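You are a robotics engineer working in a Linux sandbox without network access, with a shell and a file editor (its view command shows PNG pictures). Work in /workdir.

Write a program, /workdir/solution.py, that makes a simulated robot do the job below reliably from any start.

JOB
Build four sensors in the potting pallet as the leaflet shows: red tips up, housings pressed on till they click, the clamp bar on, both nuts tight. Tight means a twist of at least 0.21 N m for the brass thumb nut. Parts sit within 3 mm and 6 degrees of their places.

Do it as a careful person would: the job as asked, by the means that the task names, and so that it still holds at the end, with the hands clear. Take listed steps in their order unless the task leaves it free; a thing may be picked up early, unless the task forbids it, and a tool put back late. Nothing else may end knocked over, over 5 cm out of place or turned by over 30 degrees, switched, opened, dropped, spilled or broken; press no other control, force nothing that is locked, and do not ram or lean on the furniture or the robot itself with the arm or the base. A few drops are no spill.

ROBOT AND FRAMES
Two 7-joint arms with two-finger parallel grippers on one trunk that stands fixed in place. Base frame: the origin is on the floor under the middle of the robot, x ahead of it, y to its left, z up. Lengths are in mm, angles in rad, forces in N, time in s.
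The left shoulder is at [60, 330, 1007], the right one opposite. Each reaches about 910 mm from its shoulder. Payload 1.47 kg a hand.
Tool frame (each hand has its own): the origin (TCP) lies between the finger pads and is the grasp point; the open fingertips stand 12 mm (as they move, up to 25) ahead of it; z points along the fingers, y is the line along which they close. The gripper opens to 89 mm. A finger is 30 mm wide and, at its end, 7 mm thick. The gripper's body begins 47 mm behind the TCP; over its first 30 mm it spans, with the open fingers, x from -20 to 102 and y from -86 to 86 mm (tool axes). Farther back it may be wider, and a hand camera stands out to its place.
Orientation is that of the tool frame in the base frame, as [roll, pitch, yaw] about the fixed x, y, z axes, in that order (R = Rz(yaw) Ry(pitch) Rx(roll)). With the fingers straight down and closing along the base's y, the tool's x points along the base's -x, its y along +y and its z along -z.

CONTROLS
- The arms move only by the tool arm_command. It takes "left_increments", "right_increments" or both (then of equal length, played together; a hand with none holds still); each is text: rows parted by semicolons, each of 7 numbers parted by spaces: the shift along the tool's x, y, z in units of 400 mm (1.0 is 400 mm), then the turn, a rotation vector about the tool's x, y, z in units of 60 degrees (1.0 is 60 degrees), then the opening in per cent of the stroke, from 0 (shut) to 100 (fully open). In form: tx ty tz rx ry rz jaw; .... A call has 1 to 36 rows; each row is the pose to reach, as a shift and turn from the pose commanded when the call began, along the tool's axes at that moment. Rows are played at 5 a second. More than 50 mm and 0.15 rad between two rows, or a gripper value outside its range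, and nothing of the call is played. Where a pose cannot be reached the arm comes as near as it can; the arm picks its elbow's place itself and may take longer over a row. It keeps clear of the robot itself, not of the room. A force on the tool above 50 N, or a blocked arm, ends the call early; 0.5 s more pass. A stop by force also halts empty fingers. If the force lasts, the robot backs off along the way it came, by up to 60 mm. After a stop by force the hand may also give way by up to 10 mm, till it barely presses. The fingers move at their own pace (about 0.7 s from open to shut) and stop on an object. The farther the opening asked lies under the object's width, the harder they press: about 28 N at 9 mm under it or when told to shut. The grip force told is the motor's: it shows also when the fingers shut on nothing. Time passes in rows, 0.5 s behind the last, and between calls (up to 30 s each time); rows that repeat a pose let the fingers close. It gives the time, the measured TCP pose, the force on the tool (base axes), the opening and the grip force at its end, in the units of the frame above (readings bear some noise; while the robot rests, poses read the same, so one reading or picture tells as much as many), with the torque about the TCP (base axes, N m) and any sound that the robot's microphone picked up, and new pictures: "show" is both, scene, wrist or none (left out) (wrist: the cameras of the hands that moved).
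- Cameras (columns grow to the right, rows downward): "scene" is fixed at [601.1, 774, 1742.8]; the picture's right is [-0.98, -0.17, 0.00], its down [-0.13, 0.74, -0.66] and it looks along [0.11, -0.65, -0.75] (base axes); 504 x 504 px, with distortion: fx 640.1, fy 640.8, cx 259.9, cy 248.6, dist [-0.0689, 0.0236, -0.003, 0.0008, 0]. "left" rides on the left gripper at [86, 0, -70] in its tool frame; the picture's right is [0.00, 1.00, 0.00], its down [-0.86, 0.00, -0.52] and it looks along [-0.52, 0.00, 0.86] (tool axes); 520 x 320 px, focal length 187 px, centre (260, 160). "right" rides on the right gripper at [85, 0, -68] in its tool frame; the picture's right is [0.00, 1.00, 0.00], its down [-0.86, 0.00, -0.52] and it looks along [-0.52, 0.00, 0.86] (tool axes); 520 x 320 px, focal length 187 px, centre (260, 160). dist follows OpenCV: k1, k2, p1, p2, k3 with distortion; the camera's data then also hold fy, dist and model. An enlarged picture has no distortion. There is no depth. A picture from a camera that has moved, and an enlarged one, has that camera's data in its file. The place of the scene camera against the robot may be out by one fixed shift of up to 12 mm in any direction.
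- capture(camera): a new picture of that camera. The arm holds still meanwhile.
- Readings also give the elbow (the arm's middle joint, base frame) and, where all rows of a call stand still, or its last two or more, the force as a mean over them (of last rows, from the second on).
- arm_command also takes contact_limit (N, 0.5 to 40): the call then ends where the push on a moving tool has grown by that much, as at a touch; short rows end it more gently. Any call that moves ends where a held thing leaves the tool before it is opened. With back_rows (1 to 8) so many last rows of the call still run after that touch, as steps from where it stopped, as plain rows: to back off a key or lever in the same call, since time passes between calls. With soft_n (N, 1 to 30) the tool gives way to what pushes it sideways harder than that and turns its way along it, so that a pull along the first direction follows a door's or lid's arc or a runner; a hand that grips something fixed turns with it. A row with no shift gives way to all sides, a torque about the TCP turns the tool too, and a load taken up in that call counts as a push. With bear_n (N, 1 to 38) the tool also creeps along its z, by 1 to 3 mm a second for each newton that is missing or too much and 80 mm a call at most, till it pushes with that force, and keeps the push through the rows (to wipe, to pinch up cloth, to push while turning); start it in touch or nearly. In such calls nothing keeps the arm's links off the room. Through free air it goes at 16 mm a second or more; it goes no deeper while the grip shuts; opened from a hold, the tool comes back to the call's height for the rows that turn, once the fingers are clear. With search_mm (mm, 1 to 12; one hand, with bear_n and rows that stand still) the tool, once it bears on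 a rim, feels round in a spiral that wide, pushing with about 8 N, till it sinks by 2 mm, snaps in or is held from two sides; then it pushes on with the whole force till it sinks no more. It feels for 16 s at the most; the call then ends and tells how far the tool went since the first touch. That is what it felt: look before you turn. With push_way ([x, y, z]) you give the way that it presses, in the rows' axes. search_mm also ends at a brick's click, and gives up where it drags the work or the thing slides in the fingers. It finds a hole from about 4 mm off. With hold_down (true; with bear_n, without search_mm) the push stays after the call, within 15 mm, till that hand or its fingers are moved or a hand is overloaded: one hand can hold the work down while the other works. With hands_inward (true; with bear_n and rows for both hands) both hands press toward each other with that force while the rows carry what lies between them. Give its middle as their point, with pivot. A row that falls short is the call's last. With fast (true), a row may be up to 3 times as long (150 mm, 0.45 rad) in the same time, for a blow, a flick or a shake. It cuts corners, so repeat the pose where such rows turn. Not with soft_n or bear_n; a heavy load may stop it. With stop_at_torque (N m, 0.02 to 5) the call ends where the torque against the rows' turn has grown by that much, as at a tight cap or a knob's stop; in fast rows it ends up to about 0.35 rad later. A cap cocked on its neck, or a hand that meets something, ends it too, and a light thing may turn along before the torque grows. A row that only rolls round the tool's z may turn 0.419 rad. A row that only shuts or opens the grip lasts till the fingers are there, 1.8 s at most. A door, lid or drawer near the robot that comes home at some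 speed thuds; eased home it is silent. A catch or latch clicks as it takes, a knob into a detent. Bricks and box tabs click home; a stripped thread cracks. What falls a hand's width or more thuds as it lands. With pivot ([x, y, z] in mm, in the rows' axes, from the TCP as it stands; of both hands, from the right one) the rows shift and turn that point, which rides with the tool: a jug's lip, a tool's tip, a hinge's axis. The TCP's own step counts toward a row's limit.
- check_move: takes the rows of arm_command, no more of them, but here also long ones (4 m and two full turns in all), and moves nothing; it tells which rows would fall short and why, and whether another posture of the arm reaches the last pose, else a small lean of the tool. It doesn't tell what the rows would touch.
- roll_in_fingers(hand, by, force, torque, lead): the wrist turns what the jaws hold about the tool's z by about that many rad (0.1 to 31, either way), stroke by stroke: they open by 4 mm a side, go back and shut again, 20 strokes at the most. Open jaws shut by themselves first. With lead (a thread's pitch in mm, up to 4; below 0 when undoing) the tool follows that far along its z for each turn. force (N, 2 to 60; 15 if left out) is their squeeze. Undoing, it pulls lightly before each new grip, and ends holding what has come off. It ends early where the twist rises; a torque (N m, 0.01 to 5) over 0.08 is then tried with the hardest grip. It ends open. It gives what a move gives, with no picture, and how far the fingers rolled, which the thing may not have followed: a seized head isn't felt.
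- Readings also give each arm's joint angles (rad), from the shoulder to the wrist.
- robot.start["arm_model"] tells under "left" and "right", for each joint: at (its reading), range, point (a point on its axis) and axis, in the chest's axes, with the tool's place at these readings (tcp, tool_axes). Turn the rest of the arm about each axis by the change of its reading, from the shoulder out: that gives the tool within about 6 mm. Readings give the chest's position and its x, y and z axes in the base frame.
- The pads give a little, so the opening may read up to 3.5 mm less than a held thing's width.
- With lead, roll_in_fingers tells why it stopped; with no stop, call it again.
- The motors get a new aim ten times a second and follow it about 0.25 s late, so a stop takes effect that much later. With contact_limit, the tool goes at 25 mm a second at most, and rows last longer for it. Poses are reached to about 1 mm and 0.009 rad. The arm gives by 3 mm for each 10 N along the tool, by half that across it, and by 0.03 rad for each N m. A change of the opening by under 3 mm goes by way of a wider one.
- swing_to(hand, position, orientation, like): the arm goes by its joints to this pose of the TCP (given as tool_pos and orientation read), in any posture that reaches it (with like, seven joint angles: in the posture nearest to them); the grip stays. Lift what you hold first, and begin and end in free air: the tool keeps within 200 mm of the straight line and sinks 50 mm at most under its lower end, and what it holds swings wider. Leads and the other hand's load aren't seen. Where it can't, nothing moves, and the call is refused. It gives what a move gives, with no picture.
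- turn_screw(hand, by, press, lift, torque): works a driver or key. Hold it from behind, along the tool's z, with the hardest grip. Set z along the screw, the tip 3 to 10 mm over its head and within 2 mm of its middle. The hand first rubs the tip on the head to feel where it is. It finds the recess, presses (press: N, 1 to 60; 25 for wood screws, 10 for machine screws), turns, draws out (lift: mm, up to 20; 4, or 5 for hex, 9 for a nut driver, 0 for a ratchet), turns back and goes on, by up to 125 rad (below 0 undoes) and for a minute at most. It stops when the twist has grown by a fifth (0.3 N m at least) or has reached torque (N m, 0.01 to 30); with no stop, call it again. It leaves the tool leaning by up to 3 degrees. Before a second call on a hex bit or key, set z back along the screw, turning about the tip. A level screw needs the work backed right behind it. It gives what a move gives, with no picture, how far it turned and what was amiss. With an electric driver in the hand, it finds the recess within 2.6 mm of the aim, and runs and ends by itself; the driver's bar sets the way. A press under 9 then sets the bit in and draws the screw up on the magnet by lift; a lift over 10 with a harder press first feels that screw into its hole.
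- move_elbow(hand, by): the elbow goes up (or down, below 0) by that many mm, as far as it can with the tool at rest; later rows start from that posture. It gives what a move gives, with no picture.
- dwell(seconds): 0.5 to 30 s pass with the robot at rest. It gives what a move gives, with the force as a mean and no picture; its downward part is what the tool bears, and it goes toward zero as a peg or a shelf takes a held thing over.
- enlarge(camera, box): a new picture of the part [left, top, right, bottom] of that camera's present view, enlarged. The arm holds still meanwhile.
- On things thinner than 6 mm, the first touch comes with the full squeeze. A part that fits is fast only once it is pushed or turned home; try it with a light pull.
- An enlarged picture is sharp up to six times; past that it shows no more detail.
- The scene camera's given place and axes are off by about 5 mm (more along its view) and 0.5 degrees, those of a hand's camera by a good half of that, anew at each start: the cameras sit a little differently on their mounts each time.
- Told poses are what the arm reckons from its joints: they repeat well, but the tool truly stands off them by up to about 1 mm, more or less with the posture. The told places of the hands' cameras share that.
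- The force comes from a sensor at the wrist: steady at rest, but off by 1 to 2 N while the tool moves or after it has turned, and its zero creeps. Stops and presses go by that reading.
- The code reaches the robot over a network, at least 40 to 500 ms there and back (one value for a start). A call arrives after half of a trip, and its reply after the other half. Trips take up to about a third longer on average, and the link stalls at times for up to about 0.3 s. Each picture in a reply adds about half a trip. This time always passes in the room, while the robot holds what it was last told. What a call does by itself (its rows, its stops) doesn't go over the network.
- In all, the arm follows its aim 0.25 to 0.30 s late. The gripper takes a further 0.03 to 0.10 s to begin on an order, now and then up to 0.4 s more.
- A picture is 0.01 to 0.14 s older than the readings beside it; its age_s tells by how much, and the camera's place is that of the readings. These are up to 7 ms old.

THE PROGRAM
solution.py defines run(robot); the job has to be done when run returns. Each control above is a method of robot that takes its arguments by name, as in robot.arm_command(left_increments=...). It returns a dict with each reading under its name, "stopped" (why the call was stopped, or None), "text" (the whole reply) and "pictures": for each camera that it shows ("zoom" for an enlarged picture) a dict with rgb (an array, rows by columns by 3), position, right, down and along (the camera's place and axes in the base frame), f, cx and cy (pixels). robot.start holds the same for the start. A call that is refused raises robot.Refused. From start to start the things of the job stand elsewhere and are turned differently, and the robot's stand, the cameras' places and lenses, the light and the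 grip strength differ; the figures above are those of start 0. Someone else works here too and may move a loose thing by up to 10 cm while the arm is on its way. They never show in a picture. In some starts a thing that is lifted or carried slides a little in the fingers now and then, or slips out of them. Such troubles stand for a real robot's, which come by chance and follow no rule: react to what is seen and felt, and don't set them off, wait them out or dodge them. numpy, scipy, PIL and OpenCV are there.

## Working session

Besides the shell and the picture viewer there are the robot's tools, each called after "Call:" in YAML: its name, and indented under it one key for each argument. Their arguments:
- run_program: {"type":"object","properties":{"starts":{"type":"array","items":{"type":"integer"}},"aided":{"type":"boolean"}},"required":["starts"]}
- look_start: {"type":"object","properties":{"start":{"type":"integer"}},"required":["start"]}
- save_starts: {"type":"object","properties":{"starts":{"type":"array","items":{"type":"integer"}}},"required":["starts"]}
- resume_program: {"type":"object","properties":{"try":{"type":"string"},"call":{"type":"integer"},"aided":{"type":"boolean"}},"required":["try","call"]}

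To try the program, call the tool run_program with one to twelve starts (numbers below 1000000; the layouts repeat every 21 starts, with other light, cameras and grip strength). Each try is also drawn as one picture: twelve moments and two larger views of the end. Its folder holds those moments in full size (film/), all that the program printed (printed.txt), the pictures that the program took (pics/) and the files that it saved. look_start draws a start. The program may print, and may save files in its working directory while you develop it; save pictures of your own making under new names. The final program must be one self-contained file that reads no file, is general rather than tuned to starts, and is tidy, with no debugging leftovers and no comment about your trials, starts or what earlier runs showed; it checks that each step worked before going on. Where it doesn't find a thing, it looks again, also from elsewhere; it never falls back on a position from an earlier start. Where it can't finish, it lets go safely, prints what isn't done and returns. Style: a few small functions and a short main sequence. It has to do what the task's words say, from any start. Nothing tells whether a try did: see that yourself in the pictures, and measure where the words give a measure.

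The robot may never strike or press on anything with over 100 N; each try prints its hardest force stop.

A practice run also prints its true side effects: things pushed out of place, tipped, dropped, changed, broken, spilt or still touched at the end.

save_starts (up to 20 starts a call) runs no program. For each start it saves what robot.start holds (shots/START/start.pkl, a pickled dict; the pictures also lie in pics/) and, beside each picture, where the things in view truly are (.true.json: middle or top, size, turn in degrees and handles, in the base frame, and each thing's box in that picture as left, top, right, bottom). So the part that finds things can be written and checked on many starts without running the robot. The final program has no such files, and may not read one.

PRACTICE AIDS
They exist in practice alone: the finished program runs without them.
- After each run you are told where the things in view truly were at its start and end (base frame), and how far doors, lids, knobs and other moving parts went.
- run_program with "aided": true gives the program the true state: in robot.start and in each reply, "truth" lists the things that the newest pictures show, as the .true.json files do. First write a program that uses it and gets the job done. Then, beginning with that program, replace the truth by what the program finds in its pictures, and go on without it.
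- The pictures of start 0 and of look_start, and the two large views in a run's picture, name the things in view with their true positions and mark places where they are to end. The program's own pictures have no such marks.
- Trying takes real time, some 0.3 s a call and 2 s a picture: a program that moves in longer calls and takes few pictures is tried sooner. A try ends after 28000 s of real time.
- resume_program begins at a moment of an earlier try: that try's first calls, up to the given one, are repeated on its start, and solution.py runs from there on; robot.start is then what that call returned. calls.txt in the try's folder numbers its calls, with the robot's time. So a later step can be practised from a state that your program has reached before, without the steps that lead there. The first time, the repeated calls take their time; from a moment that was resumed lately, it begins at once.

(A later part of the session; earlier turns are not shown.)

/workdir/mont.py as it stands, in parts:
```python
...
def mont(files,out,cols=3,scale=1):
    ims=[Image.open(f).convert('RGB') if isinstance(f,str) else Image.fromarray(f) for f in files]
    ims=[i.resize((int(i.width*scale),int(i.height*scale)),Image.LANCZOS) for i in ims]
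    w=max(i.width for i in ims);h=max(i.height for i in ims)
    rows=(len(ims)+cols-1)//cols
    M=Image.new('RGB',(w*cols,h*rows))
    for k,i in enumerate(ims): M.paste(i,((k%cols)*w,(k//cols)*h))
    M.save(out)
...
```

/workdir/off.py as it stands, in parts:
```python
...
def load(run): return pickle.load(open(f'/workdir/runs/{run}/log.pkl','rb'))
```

Call:
run_program:
  starts: [21,32,36,37,40]

```text
start 21: the program ran to its end; ended at 1357 s after 731 calls; force stops 0; side effects: none; picture: runs/043_start21/film.png
truly, at the start (base frame, mm): potting pallet middle [733.0, -1.0, 784.0], turned -99.0 degrees; sensor foot middle [738.0, 329.0, 772.0], turned -79.0 degrees; red-tipped core middle [681.0, 317.0, 765.0], turned -79.0 degrees; yellow coil middle [664.0, -269.0, 759.0], turned -61.0 degrees; sensor foot middle [747.0, 286.0, 772.0], turned -79.0 degrees; red-tipped core middle [690.0, 274.0, 765.0], turned -79.0 degrees; blue coil middle [642.0, -231.0, 759.0], turned -61.0 degrees; sensor foot middle [756.0, 243.0, 772.0], turned -79.0 degrees; red-tipped core middle [699.0, 231.0, 765.0], turned -79.0 degrees; blue coil middle [707.0, -346.0, 759.0], turned -61.0 degrees; sensor foot middle [764.0, 200.0, 772.0], turned -79.0 degrees; red-tipped core middle [708.0, 188.0, 765.0], turned -79.0 degrees; yellow coil middle [685.0, -307.0, 759.0], turned -61.0 degrees; clamp bar middle [866.0, 39.0, 756.0], turned -103.0 degrees; yellow sensor housing middle [757.0, -318.0, 773.0], turned -61.0 degrees; blue sensor housing middle [736.0, -279.0, 773.0], turned -61.0 degrees
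truly, at the end (base frame, mm): potting pallet middle [733.0, 0.0, 784.0], turned -99.0 degrees; sensor foot middle [730.0, -22.0, 764.0], turned -107.0 degrees; sensor foot middle [744.0, 65.0, 764.0], turned -97.0 degrees; red-tipped core middle [730.0, -22.0, 782.0], turned -102.0 degrees; sensor foot middle [737.0, 21.0, 764.0], turned -105.0 degrees; red-tipped core middle [737.0, 21.0, 782.0], turned -91.0 degrees; sensor foot middle [723.0, -65.0, 764.0], turned -113.0 degrees; red-tipped core middle [743.0, 65.0, 782.0], turned -87.0 degrees; clamp bar middle [733.0, -1.0, 811.0], turned -99.0 degrees; yellow sensor housing middle [744.0, 65.0, 794.0], turned -72.0 degrees; blue sensor housing middle [737.0, 21.0, 794.0], turned -82.0 degrees; blue sensor housing middle [730.0, -22.0, 794.0], turned -83.0 degrees; yellow sensor housing middle [723.0, -65.0, 794.0], turned -70.0 degrees; brass thumb nut middle [716.0, -107.0, 822.0], turned -105.0 degrees; brass thumb nut middle [750.0, 106.0, 822.0], turned -55.0 degrees; kit board middle [699.0, -275.0, 744.0], turned -61.0 degrees
Nut tightened to 0.30 N m.
Nut tightened to 0.26 N m.
Done.

start 32: the program ran to its end; ended at 1357 s after 719 calls; force stops 0; side effects: none; picture: runs/043_start32/film.png
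truly, at the start (base frame, mm): potting pallet middle [727.0, -5.0, 784.0], turned -101.0 degrees; sensor foot middle [757.0, 321.0, 772.0], turned -88.0 degrees; red-tipped core middle [699.0, 319.0, 765.0], turned -88.0 degrees; yellow coil middle [653.0, -253.0, 759.0], turned -93.0 degrees; sensor foot middle [759.0, 277.0, 772.0], turned -88.0 degrees; red-tipped core middle [701.0, 275.0, 765.0], turned -88.0 degrees; blue coil middle [655.0, -209.0, 759.0], turned -93.0 degrees; sensor foot middle [760.0, 233.0, 772.0], turned -88.0 degrees; red-tipped core middle [702.0, 231.0, 765.0], turned -88.0 degrees; blue coil middle [648.0, -341.0, 759.0], turned -93.0 degrees; sensor foot middle [762.0, 189.0, 772.0], turned -88.0 degrees; red-tipped core middle [704.0, 187.0, 765.0], turned -88.0 degrees; yellow coil middle [650.0, -297.0, 759.0], turned -93.0 degrees; clamp bar middle [861.0, -35.0, 756.0], turned -87.0 degrees; yellow sensor housing middle [706.0, -344.0, 773.0], turned -93.0 degrees; blue sensor housing middle [708.0, -300.0, 773.0], turned -93.0 degrees
truly, at the end (base frame, mm): potting pallet middle [726.0, -5.0, 784.0], turned -101.0 degrees; sensor foot middle [714.0, -70.0, 764.0], turned -118.0 degrees; red-tipped core middle [722.0, -26.0, 782.0], turned -114.0 degrees; sensor foot middle [722.0, -27.0, 764.0], turned -110.0 degrees; red-tipped core middle [714.0, -70.0, 782.0], turned -114.0 degrees; sensor foot middle [738.0, 60.0, 764.0], turned -101.0 degrees; red-tipped core middle [738.0, 60.0, 782.0], turned -100.0 degrees; sensor foot middle [730.0, 17.0, 764.0], turned -104.0 degrees; red-tipped core middle [730.0, 17.0, 782.0], turned -100.0 degrees; clamp bar middle [725.0, -5.0, 811.0], turned -101.0 degrees; yellow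 sensor housing middle [738.0, 60.0, 794.0], turned -62.0 degrees; blue sensor housing middle [730.0, 17.0, 794.0], turned -88.0 degrees; blue sensor housing middle [722.0, -27.0, 794.0], turned -90.0 degrees; yellow sensor housing middle [714.0, -70.0, 794.0], turned -101.0 degrees; brass thumb nut middle [706.0, -111.0, 822.0], turned -73.0 degrees; brass thumb nut middle [746.0, 101.0, 822.0], turned -121.0 degrees
Nut tightened to 0.30 N m.
Nut tightened to 0.33 N m.
Done.

start 36: the program ran to its end; ended at 1429 s after 706 calls; force stops 0; side effects: none; picture: runs/043_start36/film.png
truly, at the start (base frame, mm): potting pallet middle [731.0, 23.0, 784.0], turned -91.0 degrees; sensor foot middle [759.0, 359.0, 772.0], turned -86.0 degrees; red-tipped core middle [701.0, 355.0, 765.0], turned -86.0 degrees; yellow coil middle [700.0, -275.0, 759.0], turned -121.0 degrees; sensor foot middle [762.0, 315.0, 772.0], turned -86.0 degrees; red-tipped core middle [704.0, 311.0, 765.0], turned -86.0 degrees; blue coil middle [722.0, -237.0, 759.0], turned -121.0 degrees; sensor foot middle [765.0, 271.0, 772.0], turned -86.0 degrees; red-tipped core middle [707.0, 267.0, 765.0], turned -86.0 degrees; blue coil middle [654.0, -350.0, 759.0], turned -121.0 degrees; sensor foot middle [768.0, 228.0, 772.0], turned -86.0 degrees; red-tipped core middle [710.0, 224.0, 765.0], turned -86.0 degrees; yellow coil middle [677.0, -313.0, 759.0], turned -121.0 degrees; clamp bar middle [840.0, -46.0, 756.0], turned -80.0 degrees; yellow sensor housing middle [704.0, -380.0, 773.0], turned -121.0 degrees; blue sensor housing middle [727.0, -343.0, 773.0], turned -121.0 degrees
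truly, at the end (base frame, mm): potting pallet middle [731.0, 22.0, 784.0], turned -91.0 degrees; sensor foot middle [729.0, -44.0, 764.0], turned -111.0 degrees; sensor foot middle [731.0, 45.0, 764.0], turned -107.0 degrees; sensor foot middle [733.0, 88.0, 764.0], turned -93.0 degrees; red-tipped core middle [729.0, -43.0, 782.0], turned -110.0 degrees; sensor foot middle [731.0, 0.0, 764.0], turned -103.0 degrees; red-tipped core middle [731.0, 45.0, 782.0], turned -99.0 degrees; clamp bar middle [731.0, 23.0, 811.0], turned -92.0 degrees; yellow sensor housing middle [729.0, -44.0, 794.0], turned -109.0 degrees; blue sensor housing middle [731.0, 0.0, 794.0], turned -69.0 degrees; blue sensor housing middle [731.0, 45.0, 794.0], turned -64.0 degrees; yellow sensor housing middle [733.0, 88.0, 794.0], turned -45.0 degrees; brass thumb nut middle [728.0, -85.0, 822.0], turned -94.0 degrees; brass thumb nut middle [734.0, 130.0, 822.0], turned -44.0 degrees; kit board middle [712.0, -308.0, 744.0], turned -121.0 degrees; kit board middle [733.0, 291.0, 751.0], turned -86.0 degrees
Nut tightened to 0.29 N m.
Nut tightened to 0.27 N m.
Done.

start 37: the program ran to its end; ended at 1275 s after 698 calls; force stops 0; side effects: none; picture: runs/043_start37/film.png
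truly, at the start (base frame, mm): potting pallet middle [743.0, -16.0, 784.0], turned -85.0 degrees; sensor foot middle [754.0, 327.0, 772.0], turned -112.0 degrees; red-tipped core middle [700.0, 348.0, 765.0], turned -112.0 degrees; yellow coil middle [674.0, -242.0, 759.0], turned -108.0 degrees; sensor foot middle [738.0, 286.0, 772.0], turned -112.0 degrees; red-tipped core middle [684.0, 307.0, 765.0], turned -112.0 degrees; blue coil middle [688.0, -201.0, 759.0], turned -108.0 degrees; sensor foot middle [722.0, 245.0, 772.0], turned -112.0 degrees; red-tipped core middle [668.0, 266.0, 765.0], turned -112.0 degrees; blue coil middle [647.0, -326.0, 759.0], turned -108.0 degrees; sensor foot middle [706.0, 204.0, 772.0], turned -112.0 degrees; red-tipped core middle [652.0, 225.0, 765.0], turned -112.0 degrees; yellow coil middle [661.0, -284.0, 759.0], turned -108.0 degrees; clamp bar middle [847.0, 35.0, 756.0], turned -85.0 degrees; yellow sensor housing middle [702.0, -344.0, 773.0], turned -108.0 degrees; blue sensor housing middle [716.0, -302.0, 773.0], turned -108.0 degrees
truly, at the end (base frame, mm): potting pallet middle [742.0, -17.0, 784.0], turned -86.0 degrees; sensor foot middle [748.0, -83.0, 764.0], turned -132.0 degrees; red-tipped core middle [744.0, -39.0, 782.0], turned -142.0 degrees; yellow coil middle [737.0, 48.0, 785.0], turned -87.0 degrees; sensor foot middle [744.0, -39.0, 764.0], turned -138.0 degrees; red-tipped core middle [748.0, -83.0, 782.0], turned -140.0 degrees; blue coil middle [741.0, 5.0, 785.0], turned -93.0 degrees; sensor foot middle [741.0, 5.0, 764.0], turned -116.0 degrees; red-tipped core middle [738.0, 48.0, 782.0], turned -123.0 degrees; blue coil middle [745.0, -39.0, 785.0], turned -85.0 degrees; sensor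 foot middle [737.0, 49.0, 764.0], turned -109.0 degrees; red-tipped core middle [741.0, 5.0, 782.0], turned -127.0 degrees; yellow coil middle [748.0, -83.0, 785.0], turned -92.0 degrees; clamp bar middle [742.0, -18.0, 811.0], turned -85.0 degrees; yellow sensor housing middle [737.0, 49.0, 794.0], turned -73.0 degrees; blue sensor housing middle [744.0, -39.0, 794.0], turned -88.0 degrees
Nut tightened to 0.31 N m.
Nut tightened to 0.31 N m.
Done.

start 40: the program ran to its end; ended at 1643 s after 722 calls; force stops 0; side effects: none; picture: runs/043_start40/film.png
truly, at the start (base frame, mm): potting pallet middle [739.0, 21.0, 784.0], turned -97.0 degrees; sensor foot middle [781.0, 313.0, 772.0], turned -127.0 degrees; red-tipped core middle [734.0, 348.0, 765.0], turned -127.0 degrees; yellow coil middle [614.0, -266.0, 759.0], turned -87.0 degrees; sensor foot middle [754.0, 278.0, 772.0], turned -127.0 degrees; red-tipped core middle [708.0, 313.0, 765.0], turned -127.0 degrees; blue coil middle [612.0, -222.0, 759.0], turned -87.0 degrees; sensor foot middle [727.0, 243.0, 772.0], turned -127.0 degrees; red-tipped core middle [681.0, 278.0, 765.0], turned -127.0 degrees; blue coil middle [619.0, -353.0, 759.0], turned -87.0 degrees; sensor foot middle [701.0, 208.0, 772.0], turned -127.0 degrees; red-tipped core middle [655.0, 243.0, 765.0], turned -127.0 degrees; yellow coil middle [617.0, -309.0, 759.0], turned -87.0 degrees; clamp bar middle [857.0, -66.0, 756.0], turned -86.0 degrees; yellow sensor housing middle [677.0, -350.0, 773.0], turned -87.0 degrees; blue sensor housing middle [675.0, -306.0, 773.0], turned -87.0 degrees
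truly, at the end (base frame, mm): potting pallet middle [740.0, 20.0, 784.0], turned -97.0 degrees; sensor foot middle [737.0, -1.0, 764.0], turned -157.0 degrees; sensor foot middle [743.0, 42.0, 764.0], turned -157.0 degrees; sensor foot middle [748.0, 86.0, 764.0], turned -139.0 degrees; red-tipped core middle [748.0, 86.0, 782.0], turned -142.0 degrees; sensor foot middle [732.0, -45.0, 764.0], turned -146.0 degrees; red-tipped core middle [743.0, 43.0, 782.0], turned -142.0 degrees; clamp bar middle [740.0, 20.0, 811.0], turned -97.0 degrees; yellow sensor housing middle [748.0, 86.0, 794.0], turned -69.0 degrees; blue sensor housing middle [737.0, -1.0, 794.0], turned -78.0 degrees; blue sensor housing middle [743.0, 42.0, 794.0], turned -83.0 degrees; yellow sensor housing middle [732.0, -45.0, 794.0], turned -89.0 degrees; brass thumb nut middle [753.0, 127.0, 822.0], turned -95.0 degrees; brass thumb nut middle [727.0, -87.0, 822.0], turned -70.0 degrees; kit board middle [643.0, -286.0, 744.0], turned -87.0 degrees; kit board middle [717.0, 279.0, 751.0], turned -127.0 degrees
Nut tightened to 0.32 N m.
Nut tightened to 0.33 N m.
Done.
```

```bash
cd /workdir; cmp solution.py final_v9.py && echo same; ls runs | tail -6
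```

```text
same
042_start28
043_start21
043_start32
043_start36
043_start37
043_start40
```

Call:
run_program:
  starts: [52,62,54,46,51]

```text
start 52: the program ran to its end; ended at 1317 s after 704 calls; force stops 0; side effects: none; picture: runs/044_start52/film.png
truly, at the start (base frame, mm): potting pallet middle [712.0, 19.0, 784.0], turned -98.0 degrees; sensor foot middle [638.0, 359.0, 772.0], turned -57.0 degrees; red-tipped core middle [589.0, 328.0, 765.0], turned -57.0 degrees; yellow coil middle [651.0, -255.0, 759.0], turned -74.0 degrees; sensor foot middle [662.0, 322.0, 772.0], turned -57.0 degrees; red-tipped core middle [613.0, 291.0, 765.0], turned -57.0 degrees; blue coil middle [639.0, -213.0, 759.0], turned -74.0 degrees; sensor foot middle [686.0, 285.0, 772.0], turned -57.0 degrees; red-tipped core middle [637.0, 254.0, 765.0], turned -57.0 degrees; blue coil middle [676.0, -339.0, 759.0], turned -74.0 degrees; sensor foot middle [710.0, 249.0, 772.0], turned -57.0 degrees; red-tipped core middle [661.0, 217.0, 765.0], turned -57.0 degrees; yellow coil middle [664.0, -297.0, 759.0], turned -74.0 degrees; clamp bar middle [826.0, 67.0, 756.0], turned -89.0 degrees; yellow sensor housing middle [732.0, -323.0, 773.0], turned -74.0 degrees; blue sensor housing middle [719.0, -281.0, 773.0], turned -74.0 degrees
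truly, at the end (base frame, mm): potting pallet middle [710.0, 20.0, 784.0], turned -97.0 degrees; sensor foot middle [702.0, -46.0, 764.0], turned -91.0 degrees; red-tipped core middle [713.0, 41.0, 782.0], turned -80.0 degrees; yellow coil middle [718.0, 85.0, 785.0], turned -47.0 degrees; sensor foot middle [713.0, 41.0, 764.0], turned -79.0 degrees; red-tipped core middle [718.0, 85.0, 782.0], turned -73.0 degrees; blue coil middle [713.0, 41.0, 785.0], turned -54.0 degrees; sensor foot middle [707.0, -2.0, 764.0], turned -70.0 degrees; red-tipped core middle [707.0, -2.0, 782.0], turned -82.0 degrees; blue coil middle [707.0, -2.0, 785.0], turned -50.0 degrees; sensor foot middle [718.0, 85.0, 764.0], turned -67.0 degrees; red-tipped core middle [702.0, -45.0, 782.0], turned -75.0 degrees; yellow coil middle [702.0, -45.0, 785.0], turned -67.0 degrees; clamp bar middle [710.0, 19.0, 811.0], turned -97.0 degrees; yellow sensor housing middle [718.0, 85.0, 794.0], turned -71.0 degrees; blue sensor housing middle [713.0, 41.0, 794.0], turned -78.0 degrees
Nut tightened to 0.34 N m.
Nut tightened to 0.36 N m.
Done.

start 62: the program ran to its end; ended at 1475 s after 731 calls; force stops 0; side effects: none; picture: runs/044_start62/film.png
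truly, at the start (base frame, mm): potting pallet middle [723.0, 2.0, 784.0], turned -81.0 degrees; sensor foot middle [725.0, 369.0, 772.0], turned -82.0 degrees; red-tipped core middle [668.0, 361.0, 765.0], turned -82.0 degrees; yellow coil middle [679.0, -259.0, 759.0], turned -110.0 degrees; sensor foot middle [731.0, 326.0, 772.0], turned -82.0 degrees; red-tipped core middle [674.0, 317.0, 765.0], turned -82.0 degrees; blue coil middle [694.0, -218.0, 759.0], turned -110.0 degrees; sensor foot middle [738.0, 282.0, 772.0], turned -82.0 degrees; red-tipped core middle [680.0, 274.0, 765.0], turned -82.0 degrees; blue coil middle [648.0, -342.0, 759.0], turned -110.0 degrees; sensor foot middle [744.0, 239.0, 772.0], turned -82.0 degrees; red-tipped core middle [686.0, 230.0, 765.0], turned -82.0 degrees; yellow coil middle [663.0, -301.0, 759.0], turned -110.0 degrees; clamp bar middle [874.0, -62.0, 756.0], turned -103.0 degrees; yellow sensor housing middle [703.0, -362.0, 773.0], turned -110.0 degrees; blue sensor housing middle [718.0, -321.0, 773.0], turned -110.0 degrees
truly, at the end (base frame, mm): potting pallet middle [722.0, 1.0, 784.0], turned -82.0 degrees; sensor foot middle [732.0, -65.0, 764.0], turned -113.0 degrees; sensor foot middle [719.0, 22.0, 764.0], turned -117.0 degrees; sensor foot middle [713.0, 66.0, 764.0], turned -84.0 degrees; red-tipped core middle [732.0, -65.0, 782.0], turned -107.0 degrees; sensor foot middle [726.0, -21.0, 764.0], turned -111.0 degrees; red-tipped core middle [726.0, -21.0, 782.0], turned -102.0 degrees; clamp bar middle [721.0, 1.0, 811.0], turned -82.0 degrees; yellow sensor housing middle [732.0, -65.0, 794.0], turned -87.0 degrees; blue sensor housing middle [719.0, 22.0, 794.0], turned -63.0 degrees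; blue sensor housing middle [726.0, -21.0, 794.0], turned -90.0 degrees; yellow sensor housing middle [713.0, 66.0, 794.0], turned -52.0 degrees; brass thumb nut middle [707.0, 108.0, 822.0], turned -87.0 degrees; brass thumb nut middle [737.0, -106.0, 822.0], turned -111.0 degrees; kit board middle [705.0, 300.0, 751.0], turned -82.0 degrees; kit board middle [697.0, -290.0, 744.0], turned -110.0 degrees
Nut tightened to 0.30 N m.
Nut tightened to 0.29 N m.
Done.

start 54: the program ran to its end; ended at 1517 s after 791 calls; force stops 0; side effects: none; picture: runs/044_start54/film.png
truly, at the start (base frame, mm): potting pallet middle [732.0, 13.0, 784.0], turned -84.0 degrees; sensor foot middle [681.0, 334.0, 772.0], turned -88.0 degrees; red-tipped core middle [623.0, 332.0, 765.0], turned -88.0 degrees; yellow coil middle [580.0, -245.0, 759.0], turned -96.0 degrees; sensor foot middle [682.0, 290.0, 772.0], turned -88.0 degrees; red-tipped core middle [625.0, 288.0, 765.0], turned -88.0 degrees; blue coil middle [584.0, -201.0, 759.0], turned -96.0 degrees; sensor foot middle [684.0, 246.0, 772.0], turned -88.0 degrees; red-tipped core middle [626.0, 244.0, 765.0], turned -88.0 degrees; blue coil middle [571.0, -333.0, 759.0], turned -96.0 degrees; sensor foot middle [685.0, 202.0, 772.0], turned -88.0 degrees; red-tipped core middle [627.0, 200.0, 765.0], turned -88.0 degrees; yellow coil middle [575.0, -289.0, 759.0], turned -96.0 degrees; clamp bar middle [839.0, -58.0, 756.0], turned -90.0 degrees; yellow sensor housing middle [629.0, -338.0, 773.0], turned -96.0 degrees; blue sensor housing middle [633.0, -295.0, 773.0], turned -96.0 degrees
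truly, at the end (base frame, mm): potting pallet middle [730.0, 13.0, 784.0], turned -84.0 degrees; sensor foot middle [729.0, 35.0, 764.0], turned -102.0 degrees; red-tipped core middle [738.0, -52.0, 782.0], turned -117.0 degrees; yellow coil middle [725.0, 79.0, 785.0], turned -73.0 degrees; sensor foot middle [738.0, -52.0, 764.0], turned -114.0 degrees; red-tipped core middle [724.0, 79.0, 782.0], turned -99.0 degrees; blue coil middle [733.0, -8.0, 785.0], turned -84.0 degrees; sensor foot middle [724.0, 79.0, 764.0], turned -81.0 degrees; red-tipped core middle [733.0, -8.0, 782.0], turned -107.0 degrees; blue coil middle [729.0, 35.0, 785.0], turned -68.0 degrees; sensor foot middle [733.0, -8.0, 764.0], turned -108.0 degrees; red-tipped core middle [729.0, 35.0, 782.0], turned -99.0 degrees; yellow coil middle [738.0, -52.0, 785.0], turned -78.0 degrees; clamp bar middle [730.0, 14.0, 811.0], turned -84.0 degrees; yellow sensor housing middle [724.0, 79.0, 794.0], turned -64.0 degrees; blue sensor housing middle [729.0, 35.0, 794.0], turned -75.0 degrees
A coil did not go in; trying again.
Nut tightened to 0.29 N m.
Nut tightened to 0.32 N m.
Done.

start 46: the program ran to its end; ended at 1427 s after 684 calls; force stops 0; side effects: none; picture: runs/044_start46/film.png
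truly, at the start (base frame, mm): potting pallet middle [754.0, 6.0, 784.0], turned -85.0 degrees; sensor foot middle [674.0, 350.0, 772.0], turned -91.0 degrees; red-tipped core middle [616.0, 351.0, 765.0], turned -91.0 degrees; yellow coil middle [706.0, -286.0, 759.0], turned -87.0 degrees; sensor foot middle [673.0, 306.0, 772.0], turned -91.0 degrees; red-tipped core middle [615.0, 307.0, 765.0], turned -91.0 degrees; blue coil middle [704.0, -242.0, 759.0], turned -87.0 degrees; sensor foot middle [672.0, 262.0, 772.0], turned -91.0 degrees; red-tipped core middle [614.0, 263.0, 765.0], turned -91.0 degrees; blue coil middle [711.0, -374.0, 759.0], turned -87.0 degrees; sensor foot middle [671.0, 218.0, 772.0], turned -91.0 degrees; red-tipped core middle [613.0, 219.0, 765.0], turned -91.0 degrees; yellow coil middle [709.0, -330.0, 759.0], turned -87.0 degrees; clamp bar middle [850.0, 0.0, 756.0], turned -90.0 degrees; yellow sensor housing middle [769.0, -371.0, 773.0], turned -87.0 degrees; blue sensor housing middle [767.0, -327.0, 773.0], turned -87.0 degrees
truly, at the end (base frame, mm): potting pallet middle [753.0, 6.0, 784.0], turned -85.0 degrees; sensor foot middle [751.0, 28.0, 764.0], turned -115.0 degrees; red-tipped core middle [755.0, -16.0, 782.0], turned -136.0 degrees; sensor foot middle [759.0, -60.0, 764.0], turned -128.0 degrees; red-tipped core middle [759.0, -59.0, 782.0], turned -127.0 degrees; sensor foot middle [755.0, -16.0, 764.0], turned -127.0 degrees; red-tipped core middle [747.0, 72.0, 782.0], turned -104.0 degrees; sensor foot middle [747.0, 72.0, 764.0], turned -85.0 degrees; red-tipped core middle [751.0, 28.0, 782.0], turned -102.0 degrees; clamp bar middle [753.0, 6.0, 811.0], turned -85.0 degrees; yellow sensor housing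 middle [759.0, -60.0, 794.0], turned -67.0 degrees; blue sensor housing middle [755.0, -16.0, 794.0], turned -63.0 degrees; blue sensor housing middle [751.0, 28.0, 794.0], turned -53.0 degrees; yellow sensor housing middle [747.0, 72.0, 794.0], turned -53.0 degrees; brass thumb nut middle [743.0, 114.0, 822.0], turned -72.0 degrees; brass thumb nut middle [763.0, -102.0, 822.0], turned -84.0 degrees
Nut tightened to 0.32 N m.
Nut tightened to 0.30 N m.
Done.

start 51: the program ran to its end; ended at 1375 s after 693 calls; force stops 0; side effects: none; picture: runs/044_start51/film.png
truly, at the start (base frame, mm): potting pallet middle [702.0, -10.0, 784.0], turned -87.0 degrees; sensor foot middle [684.0, 325.0, 772.0], turned -103.0 degrees; red-tipped core middle [627.0, 338.0, 765.0], turned -103.0 degrees; yellow coil middle [594.0, -237.0, 759.0], turned -97.0 degrees; sensor foot middle [674.0, 282.0, 772.0], turned -103.0 degrees; red-tipped core middle [617.0, 296.0, 765.0], turned -103.0 degrees; blue coil middle [599.0, -193.0, 759.0], turned -97.0 degrees; sensor foot middle [663.0, 239.0, 772.0], turned -103.0 degrees; red-tipped core middle [607.0, 253.0, 765.0], turned -103.0 degrees; blue coil middle [582.0, -324.0, 759.0], turned -97.0 degrees; sensor foot middle [653.0, 197.0, 772.0], turned -103.0 degrees; red-tipped core middle [597.0, 210.0, 765.0], turned -103.0 degrees; yellow coil middle [588.0, -281.0, 759.0], turned -97.0 degrees; clamp bar middle [868.0, 96.0, 756.0], turned -55.0 degrees; yellow sensor housing middle [640.0, -332.0, 773.0], turned -97.0 degrees; blue sensor housing middle [646.0, -288.0, 773.0], turned -97.0 degrees
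truly, at the end (base frame, mm): potting pallet middle [701.0, -10.0, 784.0], turned -87.0 degrees; sensor foot middle [701.0, 11.0, 764.0], turned -119.0 degrees; red-tipped core middle [704.0, -76.0, 782.0], turned -147.0 degrees; yellow coil middle [704.0, -76.0, 785.0], turned -92.0 degrees; sensor foot middle [704.0, -76.0, 764.0], turned -142.0 degrees; red-tipped core middle [702.0, -32.0, 782.0], turned -139.0 degrees; blue coil middle [703.0, -32.0, 785.0], turned -96.0 degrees; sensor foot middle [699.0, 56.0, 764.0], turned -103.0 degrees; red-tipped core middle [701.0, 12.0, 782.0], turned -121.0 degrees; blue coil middle [701.0, 12.0, 785.0], turned -70.0 degrees; sensor foot middle [702.0, -32.0, 764.0], turned -130.0 degrees; red-tipped core middle [699.0, 56.0, 782.0], turned -108.0 degrees; yellow coil middle [699.0, 56.0, 785.0], turned -72.0 degrees; clamp bar middle [701.0, -11.0, 811.0], turned -87.0 degrees; yellow sensor housing middle [699.0, 56.0, 794.0], turned -66.0 degrees; blue sensor housing middle [701.0, 11.0, 794.0], turned -78.0 degrees
Nut tightened to 0.36 N m.
Nut tightened to 0.30 N m.
Done.
```

```bash
cd /workdir; ls runs/044_start54 runs/044_start54/film; ls runs/044_start54/pics | wc -l; ls runs/044_start54/pics | head -8; head -5 runs/044_start54/calls.txt; python3 -c "
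from PIL import Image; print(Image.open('runs/044_start54/film.png').size)"; cat mont.py
```

```text
runs/044_start54:
calls.txt
film
film.png
pics
printed.txt
solution.py

runs/044_start54/film:
00_0s.png
01_48s.png
02_92s.png
03_139s.png
04_227s.png
05_352s.png
06_554s.png
07_722s.png
08_893s.png
09_1046s.png
10_1291s.png
11_1517s.png
270
000_left.json
000_left.png
000_right.json
000_right.png
000_scene.json
000_scene.png
008_zoom.json
008_zoom.png
1 4.0 s swing_to
2 7.5 s swing_to
3 9.9 s swing_to
4 11.9 s arm_command
5 12.9 s arm_command
(1280, 1000)
import sys
from PIL import Image
def mont(files,out,cols=3,scale=1):
    ims=[Image.open(f).convert('RGB') if isinstance(f,str) else Image.fromarray(f) for f in files]
    ims=[i.resize((int(i.width*scale),int(i.height*scale)),Image.LANCZOS) for i in ims]
    w=max(i.width for i in ims);h=max(i.height for i in ims)
    rows=(len(ims)+cols-1)//cols
    M=Image.new('RGB',(w*cols,h*rows))
    for k,i in enumerate(ims): M.paste(i,((k%cols)*w,(k//cols)*h))
    M.save(out)
if __name__=='__main__':
    mont(sys.argv[4:],sys.argv[1],int(sys.argv[2]),float(sys.argv[3]))
```

View /workdir/runs/044_start54/film.png

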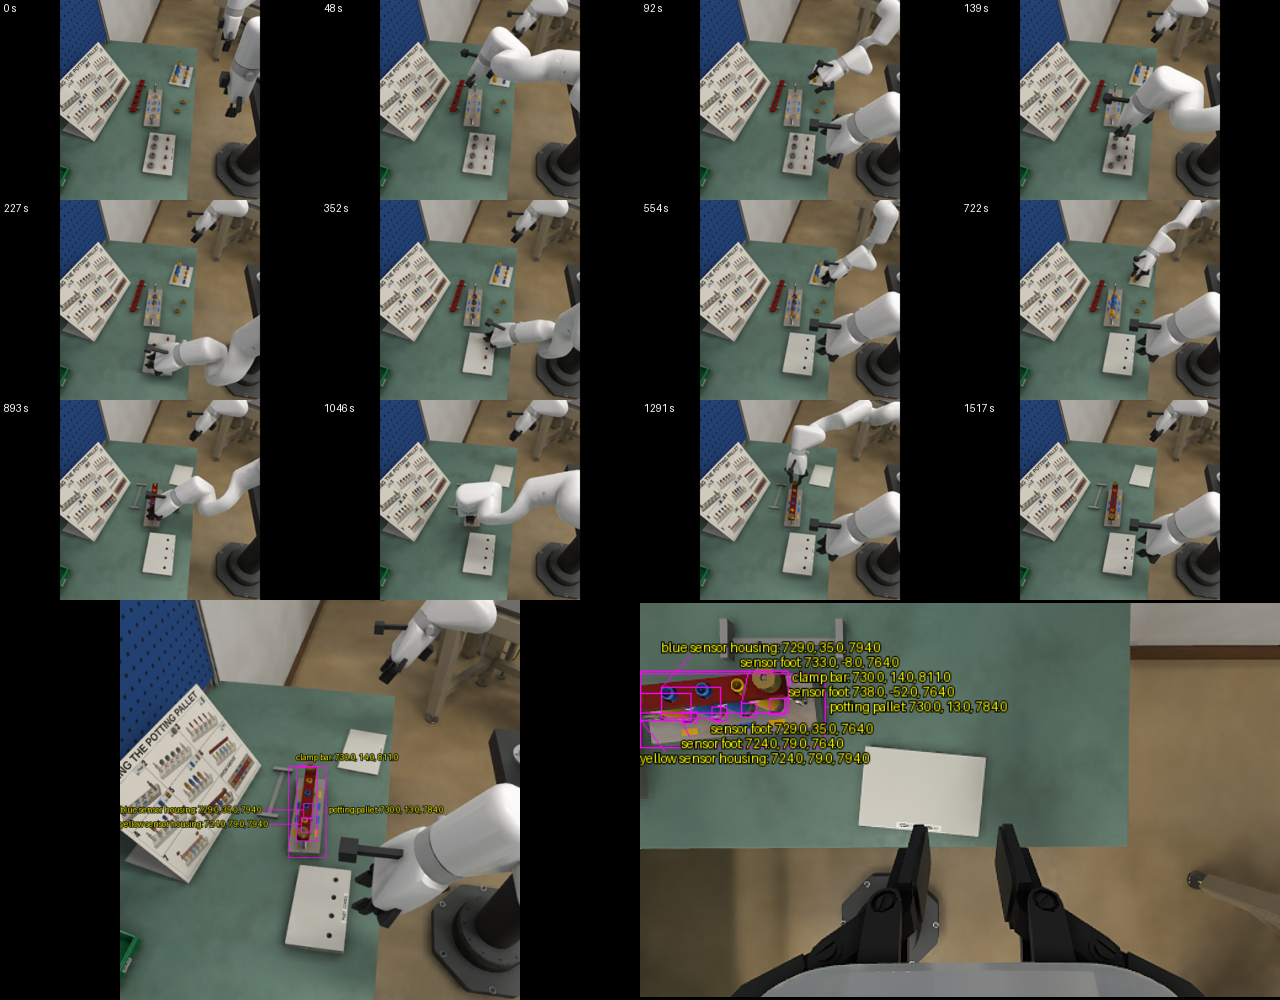

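```bash
cd /workdir && python3 - <<'E'
import glob
from mont import mont
from PIL import Image
import numpy as np
runs=sorted(glob.glob('runs/04[34]_start*')); fs=[]
for r in runs:
    z=sorted(glob.glob(r+'/pics/*_zoom.png'),key=lambda f:int(f.split('/')[-1].split('_')[0])); fs.append(z[-1])
print(fs); mont(fs,'/tmp/end.png',3,0.9)
ends=[np.array(Image.open(sorted(glob.glob(r+'/film/*.png'))[-1]).convert('RGB')) for r in runs]
print(ends[0].shape); mont(ends,'/tmp/end2.png',5,0.62)
z=sorted(glob.glob('runs/044_start54/pics/*_zoom.png'),key=lambda f:int(f.split('/')[-1].split('_')[0]))
T={int(l.split()[0]):l.split()[1] for l in open('runs/044_start54/calls.txt')}
sel=[f for f in z if 370<float(T[int(f.split('/')[-1].split('_')[0])])<680]
print([(f.split('/')[-1][:3],T[int(f.split('/')[-1].split('_')[0])]) for f in sel]); mont(sel,'/tmp/coil.png',6,0.5)
E
cat runs/044_start54/pics/008_zoom.json | head -c 600
```

```text
['runs/043_start21/pics/757_zoom.png', 'runs/043_start32/pics/749_zoom.png', 'runs/043_start36/pics/733_zoom.png', 'runs/043_start37/pics/726_zoom.png', 'runs/043_start40/pics/757_zoom.png', 'runs/044_start46/pics/729_zoom.png', 'runs/044_start51/pics/724_zoom.png', 'runs/044_start52/pics/736_zoom.png', 'runs/044_start54/pics/835_zoom.png', 'runs/044_start62/pics/777_zoom.png']
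(400, 640, 3)
{"position": [706.3, 16.8, 1091.2], "right": [-0.3454, -0.9385, 0.0011], "down": [-0.9383, 0.3453, 0.0185], "along": [-0.0178, 0.0054, -0.9998], "f": 318.8, "cx": 260.9, "cy": 160.0, "age_s": 0.029}Traceback (most recent call last):
  File "<stdin>", line 13, in <module>
KeyError: 804
```

View /tmp/end.png

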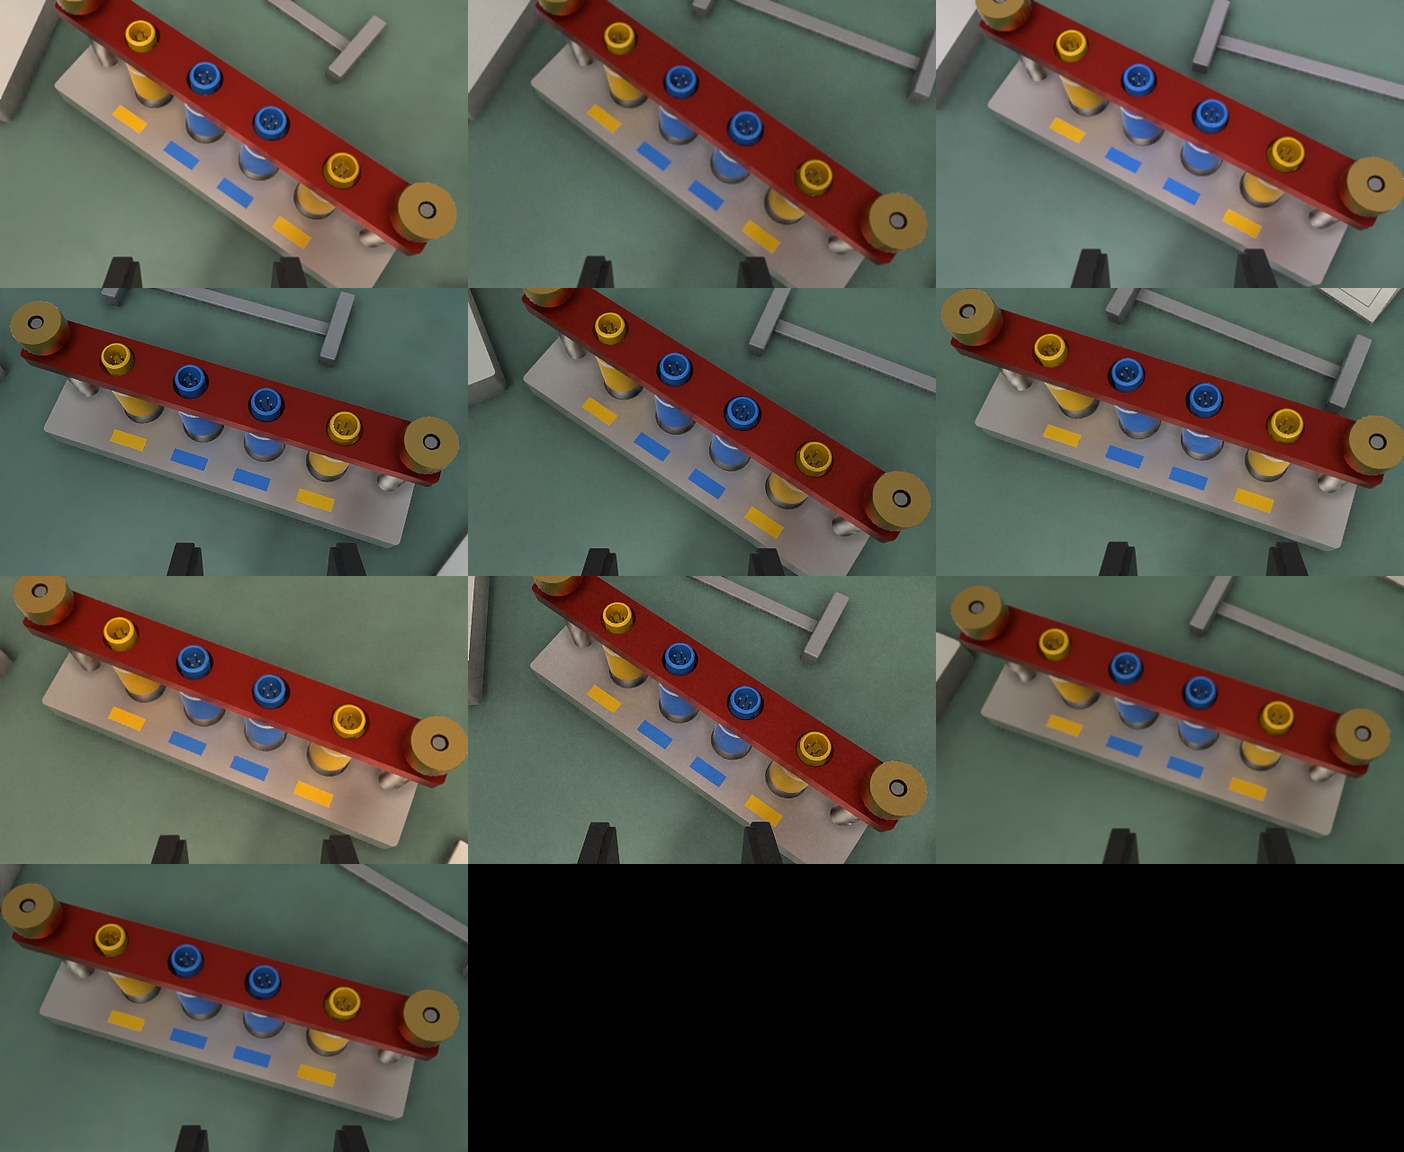

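View /tmp/end2.png

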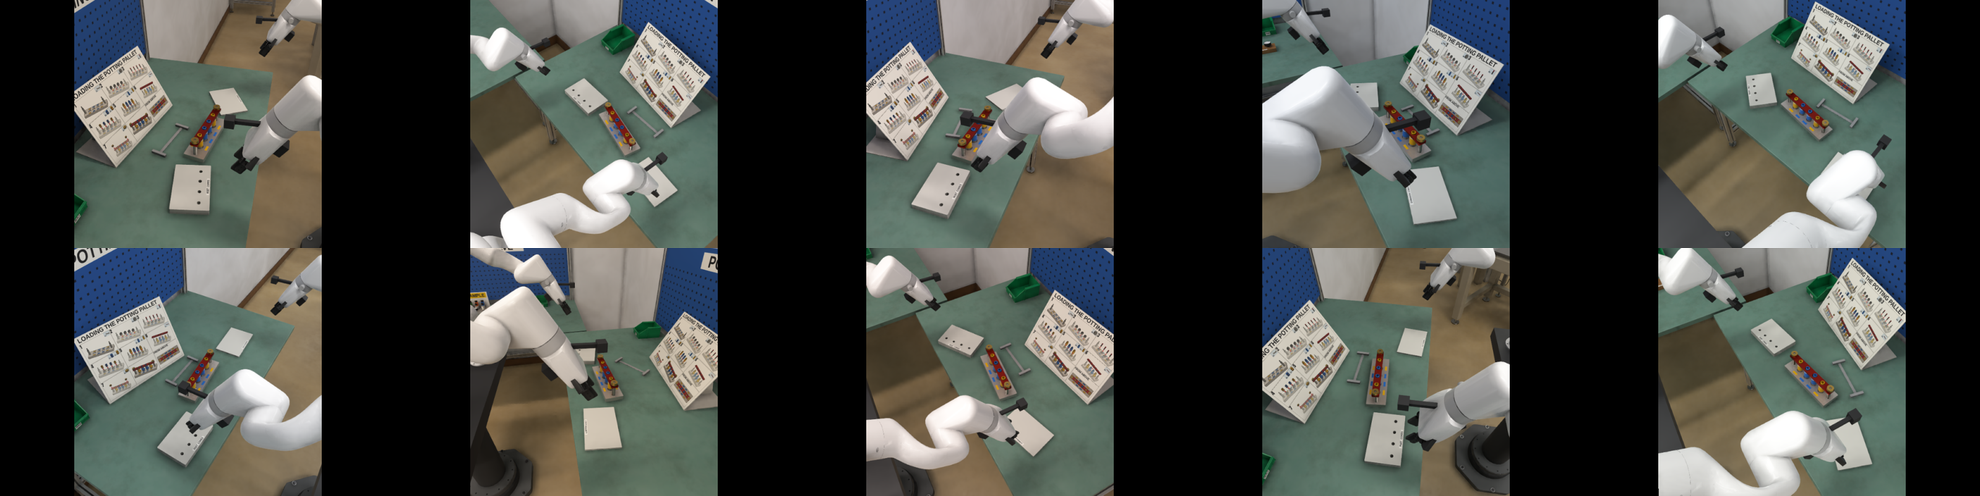

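View /tmp/coil.png

```text
The path /tmp/coil.png does not exist. Please provide a valid path.
```

```bash
cd /workdir && python3 - <<'E'
import glob,json,numpy as np,cv2
from mont import mont
from PIL import Image
num=lambda f:int(f.split('/')[-1].split('_')[0])
z=sorted(glob.glob('runs/044_start54/pics/*_zoom.png'),key=num)
sel=z[44:74]; print([num(f) for f in sel]); mont(sel,'/tmp/coil.png',6,0.5)
fs=[]
for r in sorted(glob.glob('runs/04[34]_start*')):
    z=sorted(glob.glob(r+'/pics/*_zoom.png'),key=num); J=[json.load(open(f[:-3]+'json')) for f in z]
    tr=[i for i,j in enumerate(J) if i>13 and abs(j['f']-187.3*2.4)<6]
    print(r,len(z),len(tr)); fs.append(z[tr[12 if '54' not in r[-2:] else 14]])
mont(fs,'/tmp/pre.png',4,0.8)
E
```

```text
[270, 277, 280, 289, 292, 298, 303, 305, 309, 317, 320, 327, 330, 338, 344, 347, 351, 353, 358, 360, 364, 372, 375, 381, 385, 395, 398, 404, 407, 416]
runs/043_start21 107 22
runs/043_start32 111 22
runs/043_start36 107 22
runs/043_start37 107 22
runs/043_start40 108 23
runs/044_start46 107 22
runs/044_start51 108 23
runs/044_start52 107 22
runs/044_start54 132 24
runs/044_start62 113 22
```

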